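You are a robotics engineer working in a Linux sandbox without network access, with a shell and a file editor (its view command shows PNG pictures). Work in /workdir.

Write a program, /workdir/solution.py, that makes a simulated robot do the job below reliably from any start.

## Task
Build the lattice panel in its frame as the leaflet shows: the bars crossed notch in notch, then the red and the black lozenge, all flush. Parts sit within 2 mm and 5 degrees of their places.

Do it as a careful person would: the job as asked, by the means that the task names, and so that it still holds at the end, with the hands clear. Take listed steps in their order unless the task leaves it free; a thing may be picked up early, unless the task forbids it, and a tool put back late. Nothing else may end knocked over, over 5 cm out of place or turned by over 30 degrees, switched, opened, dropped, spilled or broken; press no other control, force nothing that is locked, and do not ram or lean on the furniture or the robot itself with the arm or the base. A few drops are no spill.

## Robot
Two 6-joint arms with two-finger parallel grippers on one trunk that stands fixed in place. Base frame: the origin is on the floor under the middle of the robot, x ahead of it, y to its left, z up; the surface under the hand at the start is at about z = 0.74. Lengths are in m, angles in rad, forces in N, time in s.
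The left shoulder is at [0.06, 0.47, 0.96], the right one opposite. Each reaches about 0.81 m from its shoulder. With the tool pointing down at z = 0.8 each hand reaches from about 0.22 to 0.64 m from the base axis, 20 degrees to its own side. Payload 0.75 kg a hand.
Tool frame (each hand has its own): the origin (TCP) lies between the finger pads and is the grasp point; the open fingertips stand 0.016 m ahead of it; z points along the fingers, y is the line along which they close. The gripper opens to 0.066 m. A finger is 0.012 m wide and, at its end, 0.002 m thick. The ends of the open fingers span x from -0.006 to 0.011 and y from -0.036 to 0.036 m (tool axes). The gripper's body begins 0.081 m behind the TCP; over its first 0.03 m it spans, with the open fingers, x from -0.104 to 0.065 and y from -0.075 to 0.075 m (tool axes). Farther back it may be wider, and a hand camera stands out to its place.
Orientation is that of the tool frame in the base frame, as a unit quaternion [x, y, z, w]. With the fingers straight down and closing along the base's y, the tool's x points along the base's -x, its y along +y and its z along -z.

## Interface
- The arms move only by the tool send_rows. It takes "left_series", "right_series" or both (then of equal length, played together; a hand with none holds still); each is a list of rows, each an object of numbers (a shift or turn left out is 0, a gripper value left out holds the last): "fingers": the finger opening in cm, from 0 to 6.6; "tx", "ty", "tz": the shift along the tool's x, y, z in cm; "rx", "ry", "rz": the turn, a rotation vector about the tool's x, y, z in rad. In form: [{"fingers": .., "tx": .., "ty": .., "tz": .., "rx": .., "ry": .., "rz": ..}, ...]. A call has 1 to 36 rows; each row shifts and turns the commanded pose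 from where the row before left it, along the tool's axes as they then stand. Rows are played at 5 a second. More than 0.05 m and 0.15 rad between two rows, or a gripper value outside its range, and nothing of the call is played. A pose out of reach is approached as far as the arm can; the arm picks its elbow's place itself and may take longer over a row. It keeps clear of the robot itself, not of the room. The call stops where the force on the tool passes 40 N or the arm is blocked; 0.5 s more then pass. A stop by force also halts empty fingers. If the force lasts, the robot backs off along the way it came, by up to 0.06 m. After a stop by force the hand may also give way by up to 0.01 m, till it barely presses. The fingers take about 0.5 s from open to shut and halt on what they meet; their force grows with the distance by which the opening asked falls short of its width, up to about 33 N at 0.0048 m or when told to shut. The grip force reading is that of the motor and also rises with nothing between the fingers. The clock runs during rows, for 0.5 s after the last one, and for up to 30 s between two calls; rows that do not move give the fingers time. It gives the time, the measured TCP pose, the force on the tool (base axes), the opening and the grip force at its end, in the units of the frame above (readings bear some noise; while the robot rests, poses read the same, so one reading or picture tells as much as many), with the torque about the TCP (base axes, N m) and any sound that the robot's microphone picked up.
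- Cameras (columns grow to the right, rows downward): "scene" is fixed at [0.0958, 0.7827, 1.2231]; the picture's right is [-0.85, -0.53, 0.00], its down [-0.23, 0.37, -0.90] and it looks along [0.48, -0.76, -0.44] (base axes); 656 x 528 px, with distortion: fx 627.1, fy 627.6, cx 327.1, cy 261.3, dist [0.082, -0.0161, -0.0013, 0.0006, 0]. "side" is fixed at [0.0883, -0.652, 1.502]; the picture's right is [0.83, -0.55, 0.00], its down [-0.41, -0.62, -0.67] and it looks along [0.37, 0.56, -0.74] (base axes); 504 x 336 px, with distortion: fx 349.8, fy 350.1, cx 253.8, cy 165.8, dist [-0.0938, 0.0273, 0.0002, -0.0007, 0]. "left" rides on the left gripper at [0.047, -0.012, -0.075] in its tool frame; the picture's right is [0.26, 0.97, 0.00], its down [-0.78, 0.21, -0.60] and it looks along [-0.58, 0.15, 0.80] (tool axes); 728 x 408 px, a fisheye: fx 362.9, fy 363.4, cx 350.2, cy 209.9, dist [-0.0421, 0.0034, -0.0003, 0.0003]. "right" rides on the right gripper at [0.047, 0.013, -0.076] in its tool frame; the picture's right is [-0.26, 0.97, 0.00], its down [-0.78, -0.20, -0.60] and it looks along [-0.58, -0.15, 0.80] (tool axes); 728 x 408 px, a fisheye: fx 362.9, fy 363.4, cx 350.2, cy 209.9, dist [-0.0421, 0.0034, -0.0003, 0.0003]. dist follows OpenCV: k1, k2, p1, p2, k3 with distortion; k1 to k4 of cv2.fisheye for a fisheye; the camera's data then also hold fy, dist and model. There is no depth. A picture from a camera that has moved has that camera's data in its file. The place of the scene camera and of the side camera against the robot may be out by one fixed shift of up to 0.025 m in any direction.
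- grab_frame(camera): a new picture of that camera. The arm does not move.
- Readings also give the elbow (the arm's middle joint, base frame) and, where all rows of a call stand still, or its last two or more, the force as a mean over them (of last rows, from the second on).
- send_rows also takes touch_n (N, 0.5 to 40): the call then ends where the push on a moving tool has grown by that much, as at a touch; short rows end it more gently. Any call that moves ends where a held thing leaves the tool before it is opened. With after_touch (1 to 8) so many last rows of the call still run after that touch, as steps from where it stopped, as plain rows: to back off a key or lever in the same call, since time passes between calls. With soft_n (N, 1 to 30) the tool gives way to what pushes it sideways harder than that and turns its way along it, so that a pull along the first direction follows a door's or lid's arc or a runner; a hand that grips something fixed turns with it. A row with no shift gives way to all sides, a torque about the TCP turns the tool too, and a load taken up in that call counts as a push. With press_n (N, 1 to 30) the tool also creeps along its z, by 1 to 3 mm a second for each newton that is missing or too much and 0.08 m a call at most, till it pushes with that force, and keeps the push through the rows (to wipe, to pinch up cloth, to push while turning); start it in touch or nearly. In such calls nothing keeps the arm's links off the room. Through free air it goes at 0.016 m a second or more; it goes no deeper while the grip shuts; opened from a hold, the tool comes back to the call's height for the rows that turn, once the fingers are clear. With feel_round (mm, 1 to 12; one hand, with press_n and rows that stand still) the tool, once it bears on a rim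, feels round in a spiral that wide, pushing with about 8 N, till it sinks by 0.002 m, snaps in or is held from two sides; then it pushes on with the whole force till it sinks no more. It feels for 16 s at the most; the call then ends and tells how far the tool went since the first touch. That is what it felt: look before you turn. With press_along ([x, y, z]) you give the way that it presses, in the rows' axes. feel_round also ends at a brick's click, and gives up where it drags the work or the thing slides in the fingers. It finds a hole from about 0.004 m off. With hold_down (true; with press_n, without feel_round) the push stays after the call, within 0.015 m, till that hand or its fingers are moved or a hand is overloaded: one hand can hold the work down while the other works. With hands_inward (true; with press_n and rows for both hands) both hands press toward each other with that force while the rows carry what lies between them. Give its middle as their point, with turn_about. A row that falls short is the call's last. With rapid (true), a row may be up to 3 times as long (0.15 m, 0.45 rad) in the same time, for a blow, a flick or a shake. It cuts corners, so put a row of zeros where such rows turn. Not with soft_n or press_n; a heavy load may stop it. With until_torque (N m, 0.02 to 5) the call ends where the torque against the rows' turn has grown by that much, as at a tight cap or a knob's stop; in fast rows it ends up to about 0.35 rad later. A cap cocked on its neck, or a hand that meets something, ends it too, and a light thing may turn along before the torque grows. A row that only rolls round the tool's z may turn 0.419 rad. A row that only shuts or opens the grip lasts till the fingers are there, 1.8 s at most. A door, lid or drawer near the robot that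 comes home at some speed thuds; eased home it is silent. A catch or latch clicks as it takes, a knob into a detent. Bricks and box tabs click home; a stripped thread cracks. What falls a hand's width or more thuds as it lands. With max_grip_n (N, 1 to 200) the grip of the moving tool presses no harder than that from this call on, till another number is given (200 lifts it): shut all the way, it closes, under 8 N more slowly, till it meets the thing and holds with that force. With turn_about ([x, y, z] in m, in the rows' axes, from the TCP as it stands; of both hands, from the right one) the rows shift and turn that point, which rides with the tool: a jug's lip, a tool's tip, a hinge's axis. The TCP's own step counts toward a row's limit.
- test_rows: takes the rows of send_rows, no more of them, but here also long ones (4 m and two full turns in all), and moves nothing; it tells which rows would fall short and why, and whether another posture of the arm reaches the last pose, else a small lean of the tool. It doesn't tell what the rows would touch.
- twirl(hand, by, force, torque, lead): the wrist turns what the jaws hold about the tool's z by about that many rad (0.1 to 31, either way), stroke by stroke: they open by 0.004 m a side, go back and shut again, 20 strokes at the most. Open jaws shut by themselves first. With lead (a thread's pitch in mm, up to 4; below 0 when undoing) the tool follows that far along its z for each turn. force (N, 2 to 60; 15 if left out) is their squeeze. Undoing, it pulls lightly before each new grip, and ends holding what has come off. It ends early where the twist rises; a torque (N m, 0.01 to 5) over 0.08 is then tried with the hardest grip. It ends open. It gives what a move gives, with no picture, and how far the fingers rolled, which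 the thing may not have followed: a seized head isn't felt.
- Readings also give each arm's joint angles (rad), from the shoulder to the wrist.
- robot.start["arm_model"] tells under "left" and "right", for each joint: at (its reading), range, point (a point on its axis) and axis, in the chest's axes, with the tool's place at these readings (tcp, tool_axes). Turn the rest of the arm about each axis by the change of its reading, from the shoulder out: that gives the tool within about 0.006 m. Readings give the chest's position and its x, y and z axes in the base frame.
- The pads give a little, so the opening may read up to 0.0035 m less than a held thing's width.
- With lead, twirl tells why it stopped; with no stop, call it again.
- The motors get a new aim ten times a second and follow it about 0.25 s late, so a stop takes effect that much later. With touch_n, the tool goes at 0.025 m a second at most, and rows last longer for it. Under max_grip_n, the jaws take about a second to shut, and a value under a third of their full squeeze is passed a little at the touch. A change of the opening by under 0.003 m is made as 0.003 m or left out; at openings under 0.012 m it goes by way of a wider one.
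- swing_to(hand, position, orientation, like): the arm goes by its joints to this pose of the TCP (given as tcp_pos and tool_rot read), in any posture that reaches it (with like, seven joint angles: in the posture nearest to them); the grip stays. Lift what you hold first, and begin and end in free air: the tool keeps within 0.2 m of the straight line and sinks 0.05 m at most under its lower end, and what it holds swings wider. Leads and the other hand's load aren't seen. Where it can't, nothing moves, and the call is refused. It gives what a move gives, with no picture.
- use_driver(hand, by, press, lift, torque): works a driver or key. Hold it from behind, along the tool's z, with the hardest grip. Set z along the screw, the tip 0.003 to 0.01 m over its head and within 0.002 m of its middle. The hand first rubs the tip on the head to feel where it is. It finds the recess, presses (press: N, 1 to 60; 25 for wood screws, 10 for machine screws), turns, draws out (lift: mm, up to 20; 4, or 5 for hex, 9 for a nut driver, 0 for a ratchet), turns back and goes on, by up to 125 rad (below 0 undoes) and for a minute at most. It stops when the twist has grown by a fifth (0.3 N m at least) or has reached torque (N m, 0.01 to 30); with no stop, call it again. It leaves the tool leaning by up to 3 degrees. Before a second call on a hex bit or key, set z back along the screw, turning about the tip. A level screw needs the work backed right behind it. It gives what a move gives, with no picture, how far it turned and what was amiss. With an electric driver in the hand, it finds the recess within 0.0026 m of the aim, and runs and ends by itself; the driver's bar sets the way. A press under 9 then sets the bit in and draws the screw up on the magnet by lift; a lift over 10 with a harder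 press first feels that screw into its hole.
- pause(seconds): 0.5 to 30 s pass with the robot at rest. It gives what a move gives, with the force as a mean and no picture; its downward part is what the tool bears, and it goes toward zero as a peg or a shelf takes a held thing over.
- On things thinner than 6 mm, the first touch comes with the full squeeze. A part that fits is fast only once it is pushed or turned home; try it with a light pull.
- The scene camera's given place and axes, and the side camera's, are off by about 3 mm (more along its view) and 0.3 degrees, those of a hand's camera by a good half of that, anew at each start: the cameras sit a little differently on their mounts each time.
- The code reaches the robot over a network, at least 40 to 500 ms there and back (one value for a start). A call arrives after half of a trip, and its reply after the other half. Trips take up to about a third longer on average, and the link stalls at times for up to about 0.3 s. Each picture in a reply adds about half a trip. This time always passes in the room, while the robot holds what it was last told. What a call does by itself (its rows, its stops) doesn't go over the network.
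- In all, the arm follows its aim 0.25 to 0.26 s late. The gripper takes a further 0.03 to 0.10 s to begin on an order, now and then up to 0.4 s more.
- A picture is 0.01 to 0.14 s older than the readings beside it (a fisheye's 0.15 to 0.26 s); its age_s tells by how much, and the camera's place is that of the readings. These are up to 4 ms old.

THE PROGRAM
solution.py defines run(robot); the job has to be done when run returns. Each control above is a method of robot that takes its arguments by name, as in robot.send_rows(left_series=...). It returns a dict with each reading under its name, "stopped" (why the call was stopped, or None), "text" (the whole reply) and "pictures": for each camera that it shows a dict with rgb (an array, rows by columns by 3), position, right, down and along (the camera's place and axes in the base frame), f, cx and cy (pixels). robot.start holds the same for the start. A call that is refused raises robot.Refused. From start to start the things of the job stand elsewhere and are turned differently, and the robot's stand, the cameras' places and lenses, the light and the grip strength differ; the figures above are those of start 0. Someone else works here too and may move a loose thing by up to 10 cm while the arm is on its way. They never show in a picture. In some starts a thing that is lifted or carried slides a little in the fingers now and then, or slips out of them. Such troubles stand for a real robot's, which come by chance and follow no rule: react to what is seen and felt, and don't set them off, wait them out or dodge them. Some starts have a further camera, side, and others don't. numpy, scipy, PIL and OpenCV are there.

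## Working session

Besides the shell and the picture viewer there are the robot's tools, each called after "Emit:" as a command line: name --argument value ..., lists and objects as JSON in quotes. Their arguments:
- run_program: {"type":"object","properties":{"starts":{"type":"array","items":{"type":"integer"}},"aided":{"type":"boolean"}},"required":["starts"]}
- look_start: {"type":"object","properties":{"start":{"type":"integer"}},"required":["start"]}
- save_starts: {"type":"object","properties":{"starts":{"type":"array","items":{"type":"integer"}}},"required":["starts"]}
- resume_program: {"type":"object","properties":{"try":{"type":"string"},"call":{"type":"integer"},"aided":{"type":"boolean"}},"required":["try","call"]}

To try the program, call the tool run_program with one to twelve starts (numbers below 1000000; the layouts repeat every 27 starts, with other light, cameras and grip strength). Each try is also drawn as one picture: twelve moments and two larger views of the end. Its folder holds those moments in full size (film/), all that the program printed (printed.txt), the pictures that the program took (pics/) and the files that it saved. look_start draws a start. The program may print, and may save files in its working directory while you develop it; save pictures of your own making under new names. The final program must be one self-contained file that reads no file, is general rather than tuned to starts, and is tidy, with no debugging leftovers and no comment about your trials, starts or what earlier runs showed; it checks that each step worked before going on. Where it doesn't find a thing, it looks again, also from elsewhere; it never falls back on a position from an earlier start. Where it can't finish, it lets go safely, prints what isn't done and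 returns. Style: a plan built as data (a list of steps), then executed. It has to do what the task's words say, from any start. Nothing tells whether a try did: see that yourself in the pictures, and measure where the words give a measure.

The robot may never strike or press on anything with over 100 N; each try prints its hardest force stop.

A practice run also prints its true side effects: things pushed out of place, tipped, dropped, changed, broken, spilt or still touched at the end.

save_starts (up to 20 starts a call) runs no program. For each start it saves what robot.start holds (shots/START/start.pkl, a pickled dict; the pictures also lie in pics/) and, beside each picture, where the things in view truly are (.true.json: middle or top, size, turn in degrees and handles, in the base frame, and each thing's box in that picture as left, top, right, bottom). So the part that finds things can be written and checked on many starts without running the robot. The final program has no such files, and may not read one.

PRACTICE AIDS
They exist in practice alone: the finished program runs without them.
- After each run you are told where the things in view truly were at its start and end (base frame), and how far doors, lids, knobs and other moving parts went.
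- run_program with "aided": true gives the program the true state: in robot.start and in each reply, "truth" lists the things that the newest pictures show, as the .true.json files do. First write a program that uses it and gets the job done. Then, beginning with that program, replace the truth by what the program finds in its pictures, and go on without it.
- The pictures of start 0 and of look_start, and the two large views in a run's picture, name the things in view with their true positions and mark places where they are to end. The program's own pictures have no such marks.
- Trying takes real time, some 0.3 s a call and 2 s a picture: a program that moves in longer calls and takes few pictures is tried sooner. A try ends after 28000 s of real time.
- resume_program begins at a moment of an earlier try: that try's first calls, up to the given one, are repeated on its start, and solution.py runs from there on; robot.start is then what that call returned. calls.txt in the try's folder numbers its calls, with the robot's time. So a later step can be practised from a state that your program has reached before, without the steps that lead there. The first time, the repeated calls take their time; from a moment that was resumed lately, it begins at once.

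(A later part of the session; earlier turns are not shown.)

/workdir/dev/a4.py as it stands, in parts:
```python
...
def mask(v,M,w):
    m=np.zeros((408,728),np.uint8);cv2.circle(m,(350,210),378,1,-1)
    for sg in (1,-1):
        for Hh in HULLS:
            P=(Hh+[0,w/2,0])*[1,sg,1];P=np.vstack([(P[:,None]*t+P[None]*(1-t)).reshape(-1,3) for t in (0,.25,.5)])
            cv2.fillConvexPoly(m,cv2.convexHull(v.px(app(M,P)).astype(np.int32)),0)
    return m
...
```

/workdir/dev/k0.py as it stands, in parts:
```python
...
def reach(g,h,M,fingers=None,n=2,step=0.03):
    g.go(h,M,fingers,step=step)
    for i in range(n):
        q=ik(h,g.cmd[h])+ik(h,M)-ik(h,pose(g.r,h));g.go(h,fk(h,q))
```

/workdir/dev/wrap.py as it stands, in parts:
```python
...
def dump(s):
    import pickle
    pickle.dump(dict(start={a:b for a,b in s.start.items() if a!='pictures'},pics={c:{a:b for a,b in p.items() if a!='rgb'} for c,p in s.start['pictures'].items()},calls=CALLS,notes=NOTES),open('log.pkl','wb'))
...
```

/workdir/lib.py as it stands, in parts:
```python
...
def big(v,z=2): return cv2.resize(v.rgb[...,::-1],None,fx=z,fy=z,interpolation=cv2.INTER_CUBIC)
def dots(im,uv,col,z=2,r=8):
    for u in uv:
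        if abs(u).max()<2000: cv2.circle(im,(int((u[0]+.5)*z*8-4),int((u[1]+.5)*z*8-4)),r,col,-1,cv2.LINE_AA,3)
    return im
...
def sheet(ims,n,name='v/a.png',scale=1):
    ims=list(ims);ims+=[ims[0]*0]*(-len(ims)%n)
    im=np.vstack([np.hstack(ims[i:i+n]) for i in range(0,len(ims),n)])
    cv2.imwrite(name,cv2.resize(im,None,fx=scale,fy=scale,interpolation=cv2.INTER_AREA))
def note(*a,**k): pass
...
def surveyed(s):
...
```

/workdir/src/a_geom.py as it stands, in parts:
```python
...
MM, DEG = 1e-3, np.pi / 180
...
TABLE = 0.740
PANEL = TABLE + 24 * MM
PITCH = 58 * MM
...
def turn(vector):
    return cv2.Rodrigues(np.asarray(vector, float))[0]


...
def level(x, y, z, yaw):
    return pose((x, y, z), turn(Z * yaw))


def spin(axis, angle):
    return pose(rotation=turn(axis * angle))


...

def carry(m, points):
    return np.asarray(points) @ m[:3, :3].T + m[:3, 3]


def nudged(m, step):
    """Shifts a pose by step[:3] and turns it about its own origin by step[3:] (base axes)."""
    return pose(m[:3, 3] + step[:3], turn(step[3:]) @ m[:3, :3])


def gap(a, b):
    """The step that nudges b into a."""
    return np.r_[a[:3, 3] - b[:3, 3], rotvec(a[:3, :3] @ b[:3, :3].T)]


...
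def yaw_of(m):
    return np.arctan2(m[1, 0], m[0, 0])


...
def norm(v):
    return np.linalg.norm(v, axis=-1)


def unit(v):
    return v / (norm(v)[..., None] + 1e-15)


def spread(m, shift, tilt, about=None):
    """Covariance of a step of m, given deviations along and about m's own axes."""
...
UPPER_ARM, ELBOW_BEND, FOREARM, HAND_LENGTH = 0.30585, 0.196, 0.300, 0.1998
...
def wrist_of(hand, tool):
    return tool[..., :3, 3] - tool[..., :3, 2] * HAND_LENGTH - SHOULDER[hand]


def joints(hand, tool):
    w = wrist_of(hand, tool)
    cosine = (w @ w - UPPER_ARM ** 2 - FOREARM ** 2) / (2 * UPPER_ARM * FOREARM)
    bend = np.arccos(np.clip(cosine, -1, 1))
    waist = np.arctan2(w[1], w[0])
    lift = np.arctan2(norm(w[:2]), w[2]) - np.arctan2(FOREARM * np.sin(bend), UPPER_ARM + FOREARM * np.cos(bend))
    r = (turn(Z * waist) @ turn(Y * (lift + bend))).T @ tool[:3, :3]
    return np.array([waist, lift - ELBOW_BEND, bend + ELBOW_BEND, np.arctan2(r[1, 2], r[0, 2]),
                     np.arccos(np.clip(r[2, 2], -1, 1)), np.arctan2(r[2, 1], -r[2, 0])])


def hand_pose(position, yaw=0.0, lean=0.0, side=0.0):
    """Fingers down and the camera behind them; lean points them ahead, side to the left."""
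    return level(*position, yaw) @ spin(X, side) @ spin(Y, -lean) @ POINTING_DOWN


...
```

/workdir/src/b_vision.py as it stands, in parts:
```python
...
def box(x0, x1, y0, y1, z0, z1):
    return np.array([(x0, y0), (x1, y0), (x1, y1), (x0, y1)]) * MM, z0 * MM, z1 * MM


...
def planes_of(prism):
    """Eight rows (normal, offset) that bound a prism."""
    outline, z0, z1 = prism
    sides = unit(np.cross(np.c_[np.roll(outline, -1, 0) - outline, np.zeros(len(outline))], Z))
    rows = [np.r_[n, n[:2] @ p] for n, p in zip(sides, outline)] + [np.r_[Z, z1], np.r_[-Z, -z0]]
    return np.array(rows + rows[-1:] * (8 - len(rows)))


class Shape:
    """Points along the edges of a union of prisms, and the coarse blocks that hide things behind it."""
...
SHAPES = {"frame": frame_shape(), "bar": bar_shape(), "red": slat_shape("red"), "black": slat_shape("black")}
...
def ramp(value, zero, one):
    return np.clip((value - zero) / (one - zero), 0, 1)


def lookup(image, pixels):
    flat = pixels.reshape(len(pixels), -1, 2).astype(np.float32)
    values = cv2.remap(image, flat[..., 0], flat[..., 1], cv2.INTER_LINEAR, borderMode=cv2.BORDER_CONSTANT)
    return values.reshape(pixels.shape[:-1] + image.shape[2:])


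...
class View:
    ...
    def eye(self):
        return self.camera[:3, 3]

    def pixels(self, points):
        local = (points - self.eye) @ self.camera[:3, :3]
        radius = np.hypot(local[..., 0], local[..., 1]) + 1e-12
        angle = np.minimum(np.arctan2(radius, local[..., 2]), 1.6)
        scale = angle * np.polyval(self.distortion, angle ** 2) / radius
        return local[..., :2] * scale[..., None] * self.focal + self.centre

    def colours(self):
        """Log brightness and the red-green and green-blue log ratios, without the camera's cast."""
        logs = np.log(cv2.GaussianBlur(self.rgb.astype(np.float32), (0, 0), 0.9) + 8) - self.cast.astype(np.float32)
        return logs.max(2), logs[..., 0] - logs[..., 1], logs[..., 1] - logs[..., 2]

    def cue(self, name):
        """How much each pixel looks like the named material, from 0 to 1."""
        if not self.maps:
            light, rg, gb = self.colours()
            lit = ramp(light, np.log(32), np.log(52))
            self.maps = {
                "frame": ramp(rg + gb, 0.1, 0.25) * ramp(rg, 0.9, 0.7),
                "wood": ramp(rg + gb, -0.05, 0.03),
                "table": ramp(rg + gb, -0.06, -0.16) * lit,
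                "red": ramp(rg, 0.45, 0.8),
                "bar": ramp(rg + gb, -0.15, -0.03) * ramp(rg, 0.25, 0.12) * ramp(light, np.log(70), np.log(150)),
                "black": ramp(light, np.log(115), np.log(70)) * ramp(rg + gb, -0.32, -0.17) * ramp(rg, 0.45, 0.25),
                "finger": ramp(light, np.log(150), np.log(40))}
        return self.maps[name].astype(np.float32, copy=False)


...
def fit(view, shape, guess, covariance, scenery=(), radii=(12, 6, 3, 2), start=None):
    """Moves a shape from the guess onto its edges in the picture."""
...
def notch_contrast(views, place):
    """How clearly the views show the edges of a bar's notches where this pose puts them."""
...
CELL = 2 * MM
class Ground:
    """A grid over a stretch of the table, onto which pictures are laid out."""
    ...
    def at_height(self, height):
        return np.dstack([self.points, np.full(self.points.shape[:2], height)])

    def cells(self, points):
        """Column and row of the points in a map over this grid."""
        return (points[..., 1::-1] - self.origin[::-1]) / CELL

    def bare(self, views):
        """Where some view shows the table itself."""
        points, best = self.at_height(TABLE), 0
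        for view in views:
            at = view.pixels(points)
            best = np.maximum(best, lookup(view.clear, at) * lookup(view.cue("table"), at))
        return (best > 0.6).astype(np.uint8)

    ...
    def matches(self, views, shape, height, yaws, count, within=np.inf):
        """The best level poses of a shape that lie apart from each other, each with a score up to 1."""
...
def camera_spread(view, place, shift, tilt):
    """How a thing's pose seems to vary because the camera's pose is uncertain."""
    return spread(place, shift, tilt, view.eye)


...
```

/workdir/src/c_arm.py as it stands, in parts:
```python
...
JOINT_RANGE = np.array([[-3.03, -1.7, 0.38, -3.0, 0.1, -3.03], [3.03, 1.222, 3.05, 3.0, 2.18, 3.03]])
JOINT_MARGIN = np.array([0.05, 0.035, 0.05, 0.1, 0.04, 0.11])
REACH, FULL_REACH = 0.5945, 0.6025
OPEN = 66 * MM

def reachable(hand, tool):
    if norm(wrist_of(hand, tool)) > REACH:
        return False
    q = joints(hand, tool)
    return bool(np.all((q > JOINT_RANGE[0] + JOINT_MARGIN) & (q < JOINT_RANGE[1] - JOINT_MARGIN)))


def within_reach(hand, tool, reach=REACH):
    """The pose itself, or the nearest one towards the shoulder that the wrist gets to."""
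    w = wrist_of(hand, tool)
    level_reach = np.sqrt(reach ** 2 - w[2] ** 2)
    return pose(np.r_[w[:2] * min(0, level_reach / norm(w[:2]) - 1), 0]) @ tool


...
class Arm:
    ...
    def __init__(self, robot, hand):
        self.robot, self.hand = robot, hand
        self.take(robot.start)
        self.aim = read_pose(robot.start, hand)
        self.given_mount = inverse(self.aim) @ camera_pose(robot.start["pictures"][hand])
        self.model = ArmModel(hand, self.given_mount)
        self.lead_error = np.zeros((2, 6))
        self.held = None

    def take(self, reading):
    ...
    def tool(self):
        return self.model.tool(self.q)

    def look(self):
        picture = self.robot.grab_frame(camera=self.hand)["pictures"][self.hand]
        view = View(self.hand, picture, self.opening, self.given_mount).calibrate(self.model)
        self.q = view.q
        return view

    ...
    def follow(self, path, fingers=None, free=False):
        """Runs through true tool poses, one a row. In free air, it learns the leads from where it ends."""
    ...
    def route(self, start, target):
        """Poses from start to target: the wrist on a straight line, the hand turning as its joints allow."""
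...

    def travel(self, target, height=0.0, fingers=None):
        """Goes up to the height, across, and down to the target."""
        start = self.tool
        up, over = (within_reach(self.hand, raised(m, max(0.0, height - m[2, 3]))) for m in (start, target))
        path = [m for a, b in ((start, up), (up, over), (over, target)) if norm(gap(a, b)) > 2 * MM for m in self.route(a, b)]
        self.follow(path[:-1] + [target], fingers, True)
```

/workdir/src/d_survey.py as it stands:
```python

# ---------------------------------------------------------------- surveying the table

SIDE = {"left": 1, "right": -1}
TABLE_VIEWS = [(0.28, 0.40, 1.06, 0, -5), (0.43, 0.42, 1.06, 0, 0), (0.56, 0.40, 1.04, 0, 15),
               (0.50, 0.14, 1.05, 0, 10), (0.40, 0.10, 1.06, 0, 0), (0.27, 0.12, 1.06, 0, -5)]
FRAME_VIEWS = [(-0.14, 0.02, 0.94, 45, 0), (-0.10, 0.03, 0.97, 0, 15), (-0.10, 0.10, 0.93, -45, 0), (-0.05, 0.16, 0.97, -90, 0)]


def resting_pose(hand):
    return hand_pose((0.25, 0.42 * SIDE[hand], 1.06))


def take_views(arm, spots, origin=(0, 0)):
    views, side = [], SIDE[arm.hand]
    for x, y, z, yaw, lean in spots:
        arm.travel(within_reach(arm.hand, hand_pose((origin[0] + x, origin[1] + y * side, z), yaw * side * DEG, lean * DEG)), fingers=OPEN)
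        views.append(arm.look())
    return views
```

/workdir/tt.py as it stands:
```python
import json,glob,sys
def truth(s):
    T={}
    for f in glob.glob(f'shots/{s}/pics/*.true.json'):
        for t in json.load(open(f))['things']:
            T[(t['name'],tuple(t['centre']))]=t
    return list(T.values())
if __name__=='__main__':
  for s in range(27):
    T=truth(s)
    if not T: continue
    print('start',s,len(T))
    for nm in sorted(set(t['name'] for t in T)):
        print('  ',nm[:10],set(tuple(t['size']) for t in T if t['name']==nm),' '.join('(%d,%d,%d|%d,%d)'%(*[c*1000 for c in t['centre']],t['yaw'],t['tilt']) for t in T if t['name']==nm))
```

```bash
cd /workdir && python3 - <<'E'
p='src/a_geom.py';s=open(p).read()
a=s.index('def joints(hand, tool):');b=s.index('def hand_pose(')
s=s[:a]+'''def joints(hand, tool):
    """The joint angles for a tool pose, or for an array of them."""
    w = wrist_of(hand, tool)
    bend = np.arccos(np.clip((norm(w) ** 2 - UPPER_ARM ** 2 - FOREARM ** 2) / (2 * UPPER_ARM * FOREARM), -1, 1))
    waist = np.arctan2(w[..., 1], w[..., 0])
    lift = np.arctan2(norm(w[..., :2]), w[..., 2]) - np.arctan2(FOREARM * np.sin(bend), UPPER_ARM + FOREARM * np.cos(bend))
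    (cw, sw), (cf, sf) = ((np.cos(angle)[..., None], np.sin(angle)[..., None]) for angle in (waist, lift + bend))
    x, y, z = (tool[..., k, :3] for k in range(3))
    outward, across = cw * x + sw * y, cw * y - sw * x
    under, along = cf * outward - sf * z, sf * outward + cf * z
    return np.stack([waist, lift - ELBOW_BEND, bend + ELBOW_BEND, np.arctan2(across[..., 2], under[..., 2]),
                     np.arccos(np.clip(along[..., 2], -1, 1)), np.arctan2(along[..., 1], -along[..., 0])], -1)


'''+s[b:]
s=s.replace('''def carry(m, points):
    return np.asarray(points) @ m[:3, :3].T + m[:3, 3]''','''def carry(m, points):
    """Points given in a pose's axes, in the outer ones. An array of poses gives a set of points for each."""
    shift = m[:3, 3] if m.ndim == 2 else m[..., None, :3, 3]
    return np.asarray(points) @ np.swapaxes(m[..., :3, :3], -1, -2) + shift''')
open(p,'w').write(s)

p='src/c_arm.py';s=open(p).read()
a=s.index('def reachable(hand, tool):');b=s.index('def within_reach(')
s=s[:a]+s[b:]
s=s.replace('''    def look(self):''','''    def effort(self, tools):
        """How awkward each of these tool poses is for the arm; infinite where it is out of reach."""
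        q, stretch = self.model.joints(tools), norm(wrist_of(self.hand, tools))
        within = (stretch < REACH) & ((q > JOINT_RANGE[0] + JOINT_MARGIN) & (q < JOINT_RANGE[1] - JOINT_MARGIN)).all(-1)
        cost = (0.6 * ramp(stretch, REACH - 0.025, REACH) ** 2 + 0.4 * ramp(q[..., 1], 1.12, 1.19) ** 2
                + 2 * ramp(q[..., 4], 0.6, 0.14) ** 2 + ramp(np.abs(q[..., 3]), 1.0, 2.5) + (q[..., 5] / 3) ** 4
                + 0.4 * ramp(tools[..., 1, 1], 0.3, -1))
        return np.where(within, cost, np.inf)

    def look(self):''')
a=s.index('    def travel(self, target')
s=s[:a].rstrip()+'\n'
s=s.replace('''        self.held = None
''','''        self.held = None    # the Part in the fingers, with its place in the tool's axes
''')
open(p,'w').write(s)
E
rm src/d_survey.py
cat > src/d_scene.py <<'E'


# ---------------------------------------------------------------- parts, slots and obstacles

HALF_TURNS = np.array([np.eye(4), spin(Z, np.pi)])
FIXTURE_TOP, SLOT_FLOOR = TABLE + 10 * MM, TABLE + 6 * MM
LEAFLET_SLOPE = 75 * DEG


@dataclass(eq=False)
class Part:
    """A bar or a slat. Its place has z up; roll counts its quarter turns about its length (2: notches down)."""
    kind: str
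    place: np.ndarray
    roll: int = 0

    @property
    def shape(self):
        return SHAPES[self.kind]

    @property
    def pose(self):
        return self.place @ spin(X, self.roll * np.pi / 2)

    @pose.setter
    def pose(self, value):
        self.place = value @ spin(X, -self.roll * np.pi / 2)

    @property
    def flat(self):
        return self.roll % 2 == 1

    @property
    def size(self):
        return self.shape.size[[0, 2, 1] if self.flat else [0, 1, 2]]

    @property
    def outline(self):
        """Points along its four long edges, in the axes of its place."""
        return np.array(list(itertools.product(np.linspace(-1, 1, 9), (-1, 1), (-1, 1)))) * self.size / 2

    def at(self, place):
        return Part(self.kind, place, self.roll)

    def moved(self, by):
        return self.at(by @ self.place)


def slat_slots(kind, cells):
    return [Part(kind, level(x * PITCH / 2, y * PITCH / 2, -10.5 * MM, -45 * DEG * np.sign(x * y))) for x, y in cells]


SLOTS = ([Part("bar", level(k * PITCH, 0, -10 * MM, 90 * DEG)) for k in (1, 0, -1)]
         + [Part("bar", level(0, k * PITCH, -10 * MM, 0), 2) for k in (-1, 0, 1)]
         + slat_slots("red", [(1, 1), (-1, -1), (1, -1), (-1, 1)])
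         + slat_slots("black", [(3, 1), (1, 3), (-1, -3), (-3, -1), (3, -1), (1, -3), (-1, 3), (-3, 1)]))


def blocks_of(things):
    """The blocks of (shape, pose) pairs, as planes in the base frame."""
    out = [np.zeros((0, 8, 4))]
    for shape, place in things:
        normals = shape.blocks[..., :3] @ place[:3, :3].T
        out.append(np.dstack([normals, shape.blocks[..., 3] + normals @ place[:3, 3]]))
    return np.concatenate(out)


def distance_to(blocks, points):
    """How far each point lies outside the nearest block; negative inside one."""
    out = np.full(points.shape[:-1], np.inf)
    for planes in blocks:
        out = np.minimum(out, (points @ planes[:, :3].T - planes[:, 3]).max(-1))
    return out


def upright_block(points, top):
    """The smallest box round these points of the table."""
    corners = cv2.boxPoints(cv2.minAreaRect((points / MM).astype(np.float32))).astype(float) * MM
    return planes_of((corners[cv2.convexHull(corners.astype(np.float32), returnPoints=False)[:, 0]], TABLE - 1, top))


def leaflet_block(points):
    """A wedge round the leaflet, given its footprint: the face that leans back, and two flanks."""
    hull = cv2.convexHull((points / MM).astype(np.float32))
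    corners = cv2.approxPolyDP(hull, 8, True)[:, 0].astype(float) * MM
    a, b = max(zip(corners, np.roll(corners, -1, 0)), key=lambda ends: ends[0][1] - ends[1][1])
    facing = unit(np.cross(np.r_[b - a, 0], Z))
    normals = [facing * np.sin(LEAFLET_SLOPE) + Z * np.cos(LEAFLET_SLOPE), turn(-Z * 60 * DEG) @ facing, turn(Z * 60 * DEG) @ facing]
    return np.array([[np.r_[n, n @ np.r_[p, TABLE]] for n, p in zip(normals, (a, a, b))]])


def areas(ground, mask):
    """The connected stretches of a map as sets of points, largest first."""
    count, labels = cv2.connectedComponents(mask)
    return sorted((ground.points[labels == k] for k in range(1, count)), key=len, reverse=True)


def stands_on_fixture(ground, bare, place, length):
    """Whether something covers the table on both sides of a part, as the rack and the board do."""
    along = np.arange(-length / 2, length / 2, CELL)[:, None] * X
    sides = [lookup(bare, ground.cells(carry(place, along + side * 17 * MM * Y))) for side in (1, -1)]
    return ((sides[0] == 0) & (sides[1] == 0)).sum() * CELL > min(0.4 * length, 30 * MM)


def find_fixtures(ground, bare, table, things):
    """Blocks for what covers the table besides the known things: the low fixtures, and the leaflet."""
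    points = ground.at_height(TABLE + 5 * MM)
    covered = (bare == 0) & (distance_to(table, points) < -15 * MM) & (distance_to(things, points) > 6 * MM)
    covered = cv2.morphologyEx(covered.astype(np.uint8), cv2.MORPH_OPEN, np.ones((5, 5), np.uint8))
    found = [area for area in areas(ground, covered) if len(area) * CELL ** 2 > 0.03 ** 2]
    leaflet = next((a for a in found if a[:, 0].max() > points[-2, 0, 0] and np.ptp(a[:, 1]) > 0.3), None)
    low = np.array([upright_block(area, FIXTURE_TOP) for area in found if area is not leaflet]).reshape(-1, 8, 4)
    return low, np.zeros((0, 3, 4)) if leaflet is None else leaflet_block(leaflet)


def showing(views, part, count):
    """The nearest views that show most of a part."""
    views = [v for v in views if lookup(v.clear, v.pixels(carry(part.place, part.outline * 0.8))).mean() > 0.6]
    return sorted(views, key=lambda v: norm(v.eye - part.place[:3, 3]))[:count]


def settle(views, part, covariance, radii, scenery=()):
    """Fits a part to several views; gives how well they bear it out."""
    guess = part.pose
    steps = [gap(fit(view, part.shape, guess, covariance, scenery, radii).pose, guess) for view in views]
    part.pose = guess = nudged(guess, np.median(steps, 0))
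    return np.mean([fit(v, part.shape, guess, camera_spread(v, guess, 0.3, 0.1), scenery, (3, 2)).support for v in views])


def recognise(views, kind, rough, floor, radii, scenery=()):
    """How a part lies near a rough place: on edge or flat, and which way its notches face."""
    options = []
    for roll in range(4 if kind == "bar" else 2):
        part = Part(kind, rough, roll)
        part.place = level(*rough[:2, 3], (FIXTURE_TOP if part.flat and floor > TABLE else floor) + part.size[2] / 2, yaw_of(rough))
        options.append((settle(views, part, spread(part.place, (5, 4, 0.7), (0.3, 0.3, 3)), radii, scenery), part))
    support, part = max(options, key=lambda option: option[0] - 0.1 * option[1].flat)
    if kind == "bar" and not part.flat:
        up, down = (notch_contrast(views, options[roll][1].pose) for roll in (0, 2))
        support, part = options[0 if up > 1.4 * down else 2]
    return support, part
E
cat > src/e_bench.py <<'E'


# ---------------------------------------------------------------- the bench as the robot knows it

SIDE = {"left": 1, "right": -1}
TABLE_VIEWS = [(0.28, 0.40, 1.06, 0, -5), (0.43, 0.42, 1.06, 0, 0), (0.56, 0.40, 1.04, 0, 15),
               (0.50, 0.14, 1.05, 0, 10), (0.40, 0.10, 1.06, 0, 0), (0.27, 0.12, 1.06, 0, -5)]
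FRAME_VIEWS = [(-0.14, 0.02, 0.94, 45, 0), (-0.10, 0.03, 0.97, 0, 15), (-0.10, 0.10, 0.93, -45, 0), (-0.05, 0.16, 0.97, -90, 0)]
LEAST_MATCH = {"bar": 0.66, "red": 0.5, "black": 0.5}
CARRYING_HEIGHT = PANEL + 28 * MM

TIP = np.array([3.4, 0, 15.5]) * MM
BODY = np.array([(x, y, z) for x in (-104, -20, 65) for y in (-75, 0, 75) for z in (-81, -111)]
                + list(itertools.product((-135, 75), (-80, 0, 80), (-135, -200)))) * MM
FRAME_SLAB = Shape("frame", (264, 264, 24), [box(-132, 132, -132, 132, -24, 0)], [box(-132, 132, -132, 132, -24, 0)], 20)


class Trouble(Exception):
    """A step did not go as it should; the robot looks again and has another go."""


def finger_points(opening):
    """Points along the edges of both fingers, in the tool's axes."""
    tips = np.array([(8.3, 0), (8.3, 1.8), (-1.5, 0), (-1.5, 1.8)])
    flare = np.array([(0.2, 0.1), (0.2, 0.435), (-0.36, 0.1), (-0.36, 0.435)])
    points = np.concatenate([np.c_[tips + flare * d, np.full(4, 15.5 - d)] for d in (0, 3, 6, 9, 12, 16, 20, 26, 34)]) * MM
    points += Y * opening / 2
    return np.concatenate([points, points * (1, -1, 1)])


def resting_pose(hand):
    return hand_pose((0.25, 0.42 * SIDE[hand], 1.06))


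class Bench:
    def __init__(self, arms):
        self.arms = arms
        self.frame = self.home = None
        self.filled, self.loose, self.mistaken = [], [], []
        self.table = np.zeros((0, 8, 4))
        self.fixtures, self.leaflet = np.zeros((0, 8, 4)), np.zeros((0, 3, 4))

    def panel(self):
        """The frame and the parts in it, as (shape, pose) pairs."""
        return [(SHAPES["frame"], self.frame)] + [(slot.shape, self.frame @ slot.pose) for slot in self.filled]

    def others(self, part=None):
        return [(other.shape, other.pose) for other in self.loose if other is not part]

    def obstacles(self, part=None):
        return np.concatenate([blocks_of(self.panel() + self.others(part)), self.fixtures])

    def room(self, points, part=None):
        """How far points just over the table are from its edge and from all that is on it."""
        blocks = np.concatenate([blocks_of([(FRAME_SLAB, self.frame)] + self.others(part)), self.fixtures])
        return np.min([distance_to(blocks, points), distance_to(self.leaflet, points), -distance_to(self.table, points)], 0)

    def floor_under(self, part):
        return SLOT_FLOOR if distance_to(self.fixtures, part.place[:3, 3] * (1, 1, 0) + TABLE * Z) < -4 * MM else TABLE

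    # ------------------------------------------------------------ getting about

    def cleared(self, arm, tool):
        """The pose, lifted and drawn back until the hand and its load pass over the work and by the leaflet."""
        points = [BODY, finger_points(OPEN)] + ([carry(arm.held.place, arm.held.outline)] if arm.held else [])
        points = carry(tool, np.concatenate(points))
        lift = max(0.0, CARRYING_HEIGHT - points[:, 2].min())
        back = 0.0
        for planes in self.leaflet:
            depth = planes[:, 3] + 12 * MM - (points + Z * lift) @ planes[:, :3].T
            back = max(back, (depth / -planes[:, 0]).min(1).max())
        return within_reach(arm.hand, pose((-back, 0, lift)) @ tool)

    def travel(self, arm, target, fingers=None, alone=True):
        """Takes the hand up, across and down to the target, with the other arm out of the way."""
        for other in self.arms.values():
            if alone and other is not arm and norm(gap(other.tool, resting_pose(other.hand))[:3]) > 0.04:
                self.travel(other, resting_pose(other.hand), alone=False)
        start, target = arm.tool, within_reach(arm.hand, target)
        up, over = self.cleared(arm, start), self.cleared(arm, target)
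        legs = [arm.route(a, b) if norm(gap(a, b)) > 3 * MM else [] for a, b in ((start, up), (up, over), (over, target))]
        path = legs[0] + [self.cleared(arm, m) for m in legs[1]] + legs[2]
        arm.follow(path[:-1] + [target], fingers, True)
        if arm.stopped or norm(gap(arm.tool, target)[:3]) > 0.025:
            raise Trouble(f"the {arm.hand} arm did not get through: {arm.stopped}")

    def take_views(self, arm, spots, origin=(0, 0)):
        views, side = [], SIDE[arm.hand]
        for x, y, z, yaw, lean in spots:
            target = hand_pose((origin[0] + x, origin[1] + y * side, z), yaw * side * DEG, lean * DEG)
            self.travel(arm, self.cleared(arm, target), None if arm.held else OPEN)
            views.append(arm.look())
        return views

    # ------------------------------------------------------------ finding things

    def take_stock(self, views):
        """Finds the loose parts, the table's edges and whatever else stands on it."""
        ground = Ground(0.16, 0.96, -0.72, 0.76)
        bare = ground.bare(views)
        self.table = upright_block(areas(ground, bare)[0], TABLE + 1)[None]
        self.loose, on_table = [], [(FRAME_SLAB, self.frame)]
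        for kind in ("bar", "red", "black"):
            for rough in self.candidates(views, kind):
                near = showing(views, Part(kind, rough), 4)
                if near:
                    mounted = stands_on_fixture(ground, bare, rough, SHAPES[kind].size[0])
                    part = recognise(near, kind, rough, SLOT_FLOOR if mounted else TABLE, (8, 3, 2))[1]
                    self.loose.append(part)
                    on_table += [] if mounted else [(part.shape, part.pose)]
        self.fixtures, self.leaflet = find_fixtures(ground, bare, self.table, blocks_of(on_table))
        note("stock", loose=[vars(p).copy() for p in self.loose], fixtures=self.fixtures, leaflet=self.leaflet, table=self.table, frame=self.frame)  # dbg

    def candidates(self, views, kind):
        """The likeliest places of the parts of a kind that are not yet in the frame."""
        slots = [slot for slot in SLOTS if slot.kind == kind]
        known = [self.frame @ slot.place for slot in slots if slot in self.filled]
        count = len(slots) - len(known)
        known += [part.place for part in self.mistaken if part.kind == kind]
        height, step = (TABLE + 24 * MM, 2) if kind == "bar" else (TABLE + 12 * MM, 6)
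        found = Ground(0.2, 0.87, -0.7, 0.7).matches(views, SHAPES[kind], height, np.arange(0, 180, step) * DEG, len(slots) + 6)
        return [place for score, place in found
                if score > LEAST_MATCH[kind] and place[0, 3] < 0.825 and distance_to(self.table, place[:3, 3]) < 0
                and all(norm(gap(place, other)[:2]) > 15 * MM for other in known)][:count]
E
cat > dev/d5.py <<'E'
from lib import *
def poly(G,im,planes,col,z=TABLE):
    m=(distance_to([planes],G.at_height(z))<0).astype(np.uint8)
    cv2.drawContours(im,cv2.findContours(m,cv2.RETR_LIST,cv2.CHAIN_APPROX_NONE)[0],-1,col,1)
def draw(B,V=None):
    G=Ground(.16,.96,-.72,.76);im=np.dstack([G.bare(V)*90 if V else np.zeros(G.points.shape[:2],np.uint8)]*3).copy()
    for b in list(B.fixtures)+list(B.table): poly(G,im,b,(0,200,0))
    for b in B.leaflet: poly(G,im,b,(255,255,255))
    poly(G,im,blocks_of([(FRAME_SLAB,B.frame)])[0],(0,160,255),.75)
    for p in B.loose:
        c={'red':(0,0,255),'black':(255,120,0),'bar':(200,255,255) if p.roll==0 else (255,0,255)}[p.kind]
        cv2.fillConvexPoly(im,cv2.convexHull((G.cells(carry(p.place,p.outline))*8).astype(np.int32)),c,cv2.LINE_AA,3)
        if p.place[2,3]>.753: cv2.circle(im,tuple(G.cells(p.place[:3,3]).astype(int).tolist()),3,(0,255,0),-1)
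    return G,im
if __name__=='__main__':
  ims=[]
  for s in map(int,sys.argv[1:]):
    V,M,F=surveyed(s);B=Bench({});B.frame=F;t=time.time();B.take_stock(V)
    pickle.dump((M,vars(B)),open(f'v/bench{s}.pkl','wb')) if 0 else pickle.dump(dict(M={h:vars(M[h]) for h in M},frame=F,loose=[vars(p) for p in B.loose],fixtures=B.fixtures,leaflet=B.leaflet,table=B.table),open(f'v/bench{s}.pkl','wb'))
    print(s,'%.1f'%(time.time()-t),[sum(p.kind==k and p.roll==r for p in B.loose) for k,r in(('bar',0),('bar',2),('red',0),('black',0))],'flat',sum(p.flat for p in B.loose),'fix',len(B.fixtures),len(B.leaflet))
    G,im=draw(B,V);im=im[::-1,::-1].copy();cv2.putText(im,str(s),(5,20),0,.7,(0,255,255),2);ims.append(im)
  sheet(ims,4,scale=.68)
E
./r dev/d5.py 0 1 2 3 5 6 8 9 11 13 14 15 16 18 19 20 22 23 24 26
```

```text
0 7.0 [3, 3, 4, 8] flat 0 fix 5 0
1 6.5 [3, 2, 4, 8] flat 1 fix 5 0
2 6.6 [3, 3, 4, 8] flat 0 fix 5 0
3 6.6 [3, 3, 4, 8] flat 0 fix 5 0
5 6.6 [3, 3, 4, 8] flat 0 fix 5 0
6 6.6 [3, 3, 4, 8] flat 0 fix 5 0
8 6.4 [3, 3, 4, 8] flat 0 fix 5 0
9 6.5 [3, 3, 4, 8] flat 0 fix 8 0
11 6.7 [3, 3, 4, 8] flat 0 fix 5 0
13 6.6 [3, 3, 4, 8] flat 0 fix 5 0
14 6.6 [3, 3, 4, 7] flat 1 fix 5 0
15 6.9 [3, 3, 4, 8] flat 0 fix 4 0
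16 7.1 [3, 3, 3, 8] flat 1 fix 4 0
18 7.3 [3, 3, 4, 8] flat 0 fix 6 0
19 7.0 [3, 3, 4, 7] flat 1 fix 5 0
20 7.7 [3, 3, 3, 8] flat 1 fix 5 0
22 7.4 [3, 3, 4, 6] flat 2 fix 7 0
23 7.0 [3, 3, 4, 8] flat 0 fix 5 0
24 6.8 [3, 3, 4, 8] flat 0 fix 5 0
26 6.4 [3, 3, 4, 8] flat 0 fix 3 0
```

View /workdir/v/a.png

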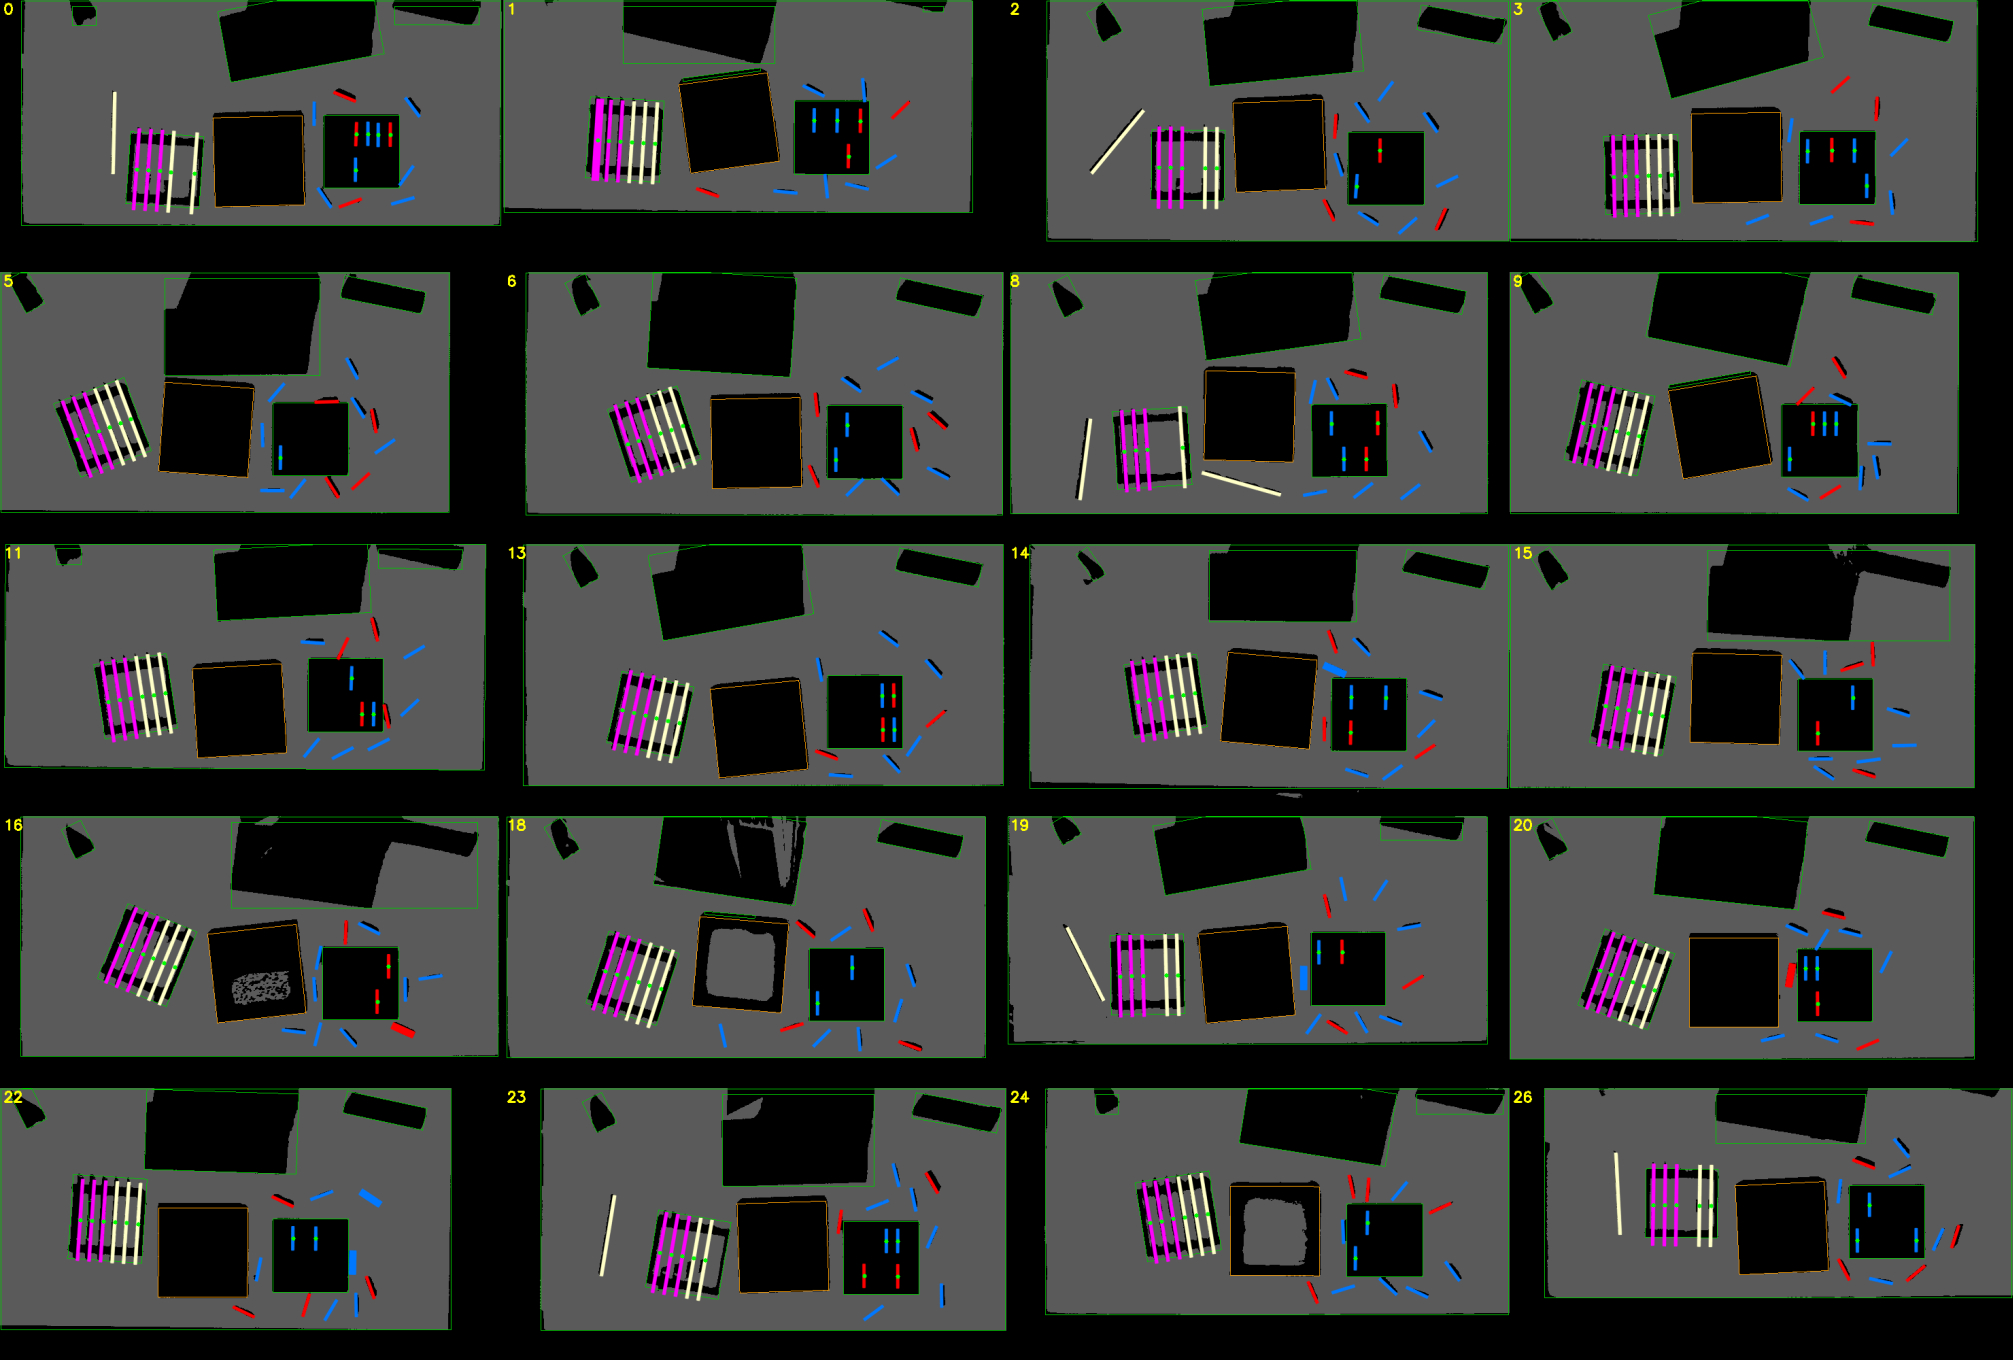

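```bash
cd /workdir && python3 - <<'E'
p='src/d_scene.py';s=open(p).read()
s=s.replace('''    a, b = max(zip(corners, np.roll(corners, -1, 0)), key=lambda ends: ends[0][1] - ends[1][1])
''','''    a, b = max(zip(corners, np.roll(corners, -1, 0)), key=lambda e: min(e[0][1] - e[1][1], 0.25) * 10 - e[0][0] - e[1][0])
''')
a=s.index('    found = [area for area in areas(ground, covered)');b=s.index('    low = np.array(')
s=s[:a]+'''    found = [area for area in areas(ground, covered) if min(cv2.minAreaRect(area.astype(np.float32))[1]) > 22 * MM]
    leaflet = next((area for area in found if area[:, 0].max() > 0.88 and np.ptp(area[:, 1]) > 0.3), None)
'''+s[b:]
s=s.replace("option[0] - 0.1 * option[1].flat)","option[0] - option[1].flat * (0.25 if floor > TABLE else 0.1))")
open(p,'w').write(s)
E
cat > dev/d6.py <<'E'
from lib import *
for s in (16,18,24,19,15,1,9):
    V,M,F=surveyed(s);o=[]
    t=np.linspace(-.05,.05,8)
    for name,P in (('paper',carry(F,np.c_[t,t[::-1]*.7,t*0-.02])),('tableNL',np.c_[t*.2+.30,t+.55,t*0+TABLE]),('tableFR',np.c_[t*.2+.76,t-.5,t*0+TABLE]),('leaf',np.c_[t*0+.88,t*2+.03,t*0+TABLE])):
        r=[]
        for v in V:
            l,rg,gb=v.colours();uv=v.pixels(P);ok=lookup(v.clear,uv)>.5
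            if ok.sum()>3: r.append(np.median(lookup(np.dstack([rg+gb,np.exp(l)]),uv)[ok],0))
        r=np.array(r);o.append('%s %.2f %.2f %.2f L%d'%(name,*np.percentile(r[:,0],[0,50,100]),np.median(r[:,1])))
    print(s,*o,sep=' | ')
E
./r dev/d6.py
```

```text
16 | paper -0.12 -0.07 0.03 L252 | tableNL -0.27 -0.26 -0.20 L208 | tableFR -0.30 -0.29 -0.27 L114 | leaf -0.32 0.04 0.17 L204
18 | paper -0.14 -0.09 -0.01 L256 | tableNL -0.29 -0.27 -0.22 L213 | tableFR -0.28 -0.28 -0.27 L125 | leaf -0.07 0.14 0.27 L213
24 | paper -0.14 -0.10 -0.02 L265 | tableNL -0.23 -0.12 -0.04 L170 | tableFR -0.30 -0.28 -0.25 L123 | leaf -0.15 0.07 0.19 L197
19 | paper -0.03 -0.00 0.07 L262 | tableNL -0.14 -0.10 -0.08 L235 | tableFR -0.35 -0.34 -0.23 L165 | leaf 0.10 0.21 0.53 L211
15 | paper -0.06 0.02 0.07 L262 | tableNL -0.22 -0.20 -0.19 L216 | tableFR -0.33 -0.33 -0.32 L141 | leaf 0.03 0.14 0.20 L230
1 | paper -0.00 0.00 0.05 L262 | tableNL 0.10 0.12 0.17 L177 | tableFR -0.33 -0.32 -0.29 L131 | leaf 0.00 0.16 0.23 L196
9 | paper -0.06 -0.03 0.01 L238 | tableNL -0.27 -0.25 -0.22 L201 | tableFR -0.31 -0.31 -0.26 L104 | leaf -0.00 0.20 0.39 L183
```

```bash
cd /workdir && python3 - <<'E'
p='src/b_vision.py';s=open(p).read()
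s=s.replace('"table": ramp(rg + gb, -0.06, -0.16) * lit,','"table": ramp(rg + gb, 0, -0.3) * lit,')
s=s.replace('"""Where some view shows the table itself."""','"""How plainly the best view shows the table itself at each spot."""')
s=s.replace("        return (best > 0.6).astype(np.uint8)","        return best")
open(p,'w').write(s)
p='src/d_scene.py';s=open(p).read()
a=s.index('def areas(');b=s.index('def showing(')
s=s[:a]+'''def areas(ground, mask):
    """The connected stretches of a map as sets of points, largest first, without threads and slivers."""
    count, labels = cv2.connectedComponents(cv2.morphologyEx(mask.astype(np.uint8), cv2.MORPH_OPEN, np.ones((5, 5), np.uint8)))
    found = sorted((ground.points[labels == k] for k in range(1, count)), key=len, reverse=True)
    return [area for area in found if min(cv2.minAreaRect(area.astype(np.float32))[1]) > 22 * MM]


def stands_on_fixture(ground, bare, place, length):
    """Whether something covers the table on both sides of a part, as the rack and the board do."""
    along = np.arange(-length / 2, length / 2, CELL)[:, None] * X
    sides = [lookup(bare, ground.cells(carry(place, along + side * 17 * MM * Y))) for side in (1, -1)]
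    return (np.maximum(*sides) < SHOWS_TABLE).sum() * CELL > min(0.4 * length, 30 * MM)


def find_fixtures(ground, bare, table, things):
    """Blocks for what covers the table besides the known things: the low fixtures, and the leaflet."""
    points = ground.at_height(TABLE + 5 * MM)
    unexplained = (distance_to(table, points) < -15 * MM) & (distance_to(things, points) > 6 * MM)
    far = areas(ground, unexplained & (bare < PLAINLY_TABLE) & (points[..., 0] > 0.6))
    leaflet = [leaflet_block(area) for area in far if area[:, 0].max() > 0.88 and np.ptp(area[:, 1]) > 0.3][:1]
    low = areas(ground, unexplained & (bare < SHOWS_TABLE) & (distance_to(leaflet, points) > 10 * MM))
    return np.reshape([upright_block(area, FIXTURE_TOP) for area in low], (-1, 8, 4)), np.reshape(leaflet, (-1, 3, 4))


'''+s[b:]
s=s.replace("return np.array([[np.r_[n, n @ np.r_[p, TABLE]] for n, p in zip(normals, (a, a, b))]])","return np.array([np.r_[n, n @ np.r_[p, TABLE]] for n, p in zip(normals, (a, a, b))])")
s=s.replace("LEAFLET_SLOPE = 75 * DEG\n","LEAFLET_SLOPE = 75 * DEG\nSHOWS_TABLE, PLAINLY_TABLE = 0.4, 0.66\n")
open(p,'w').write(s)
p='src/e_bench.py';s=open(p).read()
s=s.replace("areas(ground, bare)[0]","areas(ground, bare > SHOWS_TABLE)[0]")
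open(p,'w').write(s)
E
sed -i 's/G.bare(V)\*90 if V/((G.bare(V)>.4)*90).astype(np.uint8) if V/' dev/d5.py
./r dev/d5.py 0 1 2 3 5 6 8 9 11 13 14 15 16 18 19 20 22 23 24 26 | awk '{printf "%s; ",$0}'; python3 - <<'E'
import cv2
a=cv2.imread('/workdir/v/a.png');cv2.imwrite('/workdir/v/b.png',cv2.resize(a,None,fx=.7,fy=.7,interpolation=cv2.INTER_AREA))
E
cat > dev/d7.py <<'E'
from lib import *
ims=[]
for s in (5,18):
    V,M,F=surveyed(s);d=pickle.load(open(f'v/bench{s}.pkl','rb'));L=d['leaflet'][0]
    cs=[np.linalg.solve(np.array([L[0,:3],L[k,:3],Z]),[L[0,3],L[k,3],TABLE]) for k in (1,2)]
    n=unit(L[0,:3]*(1,1,0))
    for v in (V[2],V[12]):
        im=big(v,1)
        for sl,c in ((60,(0,0,255)),(68,(0,255,0)),(75,(255,0,0))):
            for p in cs: dots(im,v.pixels(p+np.arange(0,.31,.025)[:,None]*(Z*np.sin(sl*DEG)-n*np.cos(sl*DEG))),c,1,14)
        ims.append(im)
sheet(ims,2)
E
./r dev/d7.py
```

```text
0 7.4 [3, 3, 4, 8] flat 0 fix 4 1; 1 6.8 [3, 3, 4, 8] flat 0 fix 2 1; 2 7.1 [3, 3, 4, 8] flat 0 fix 4 1; 3 7.3 [3, 3, 4, 8] flat 0 fix 4 1; 5 7.6 [3, 3, 4, 8] flat 0 fix 4 1; 6 7.6 [3, 3, 4, 8] flat 0 fix 4 1; 8 7.3 [3, 3, 4, 8] flat 0 fix 4 1; 9 7.4 [3, 3, 4, 8] flat 0 fix 5 1; 11 7.4 [3, 3, 4, 8] flat 0 fix 4 1; 13 7.3 [3, 3, 4, 8] flat 0 fix 4 1; 14 6.9 [3, 3, 4, 7] flat 1 fix 4 1; 15 7.0 [3, 3, 4, 8] flat 0 fix 4 1; 16 7.1 [3, 3, 3, 8] flat 1 fix 4 1; 18 7.2 [3, 3, 4, 8] flat 0 fix 4 1; 19 6.9 [3, 3, 4, 7] flat 1 fix 4 1; 20 7.5 [3, 3, 3, 8] flat 1 fix 4 1; 22 7.0 [3, 3, 4, 6] flat 2 fix 4 1; 23 7.0 [3, 3, 4, 8] flat 0 fix 4 1; 24 7.3 [3, 3, 4, 8] flat 0 fix 4 1; 26 6.9 [3, 3, 4, 8] flat 0 fix 2 1; 
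```

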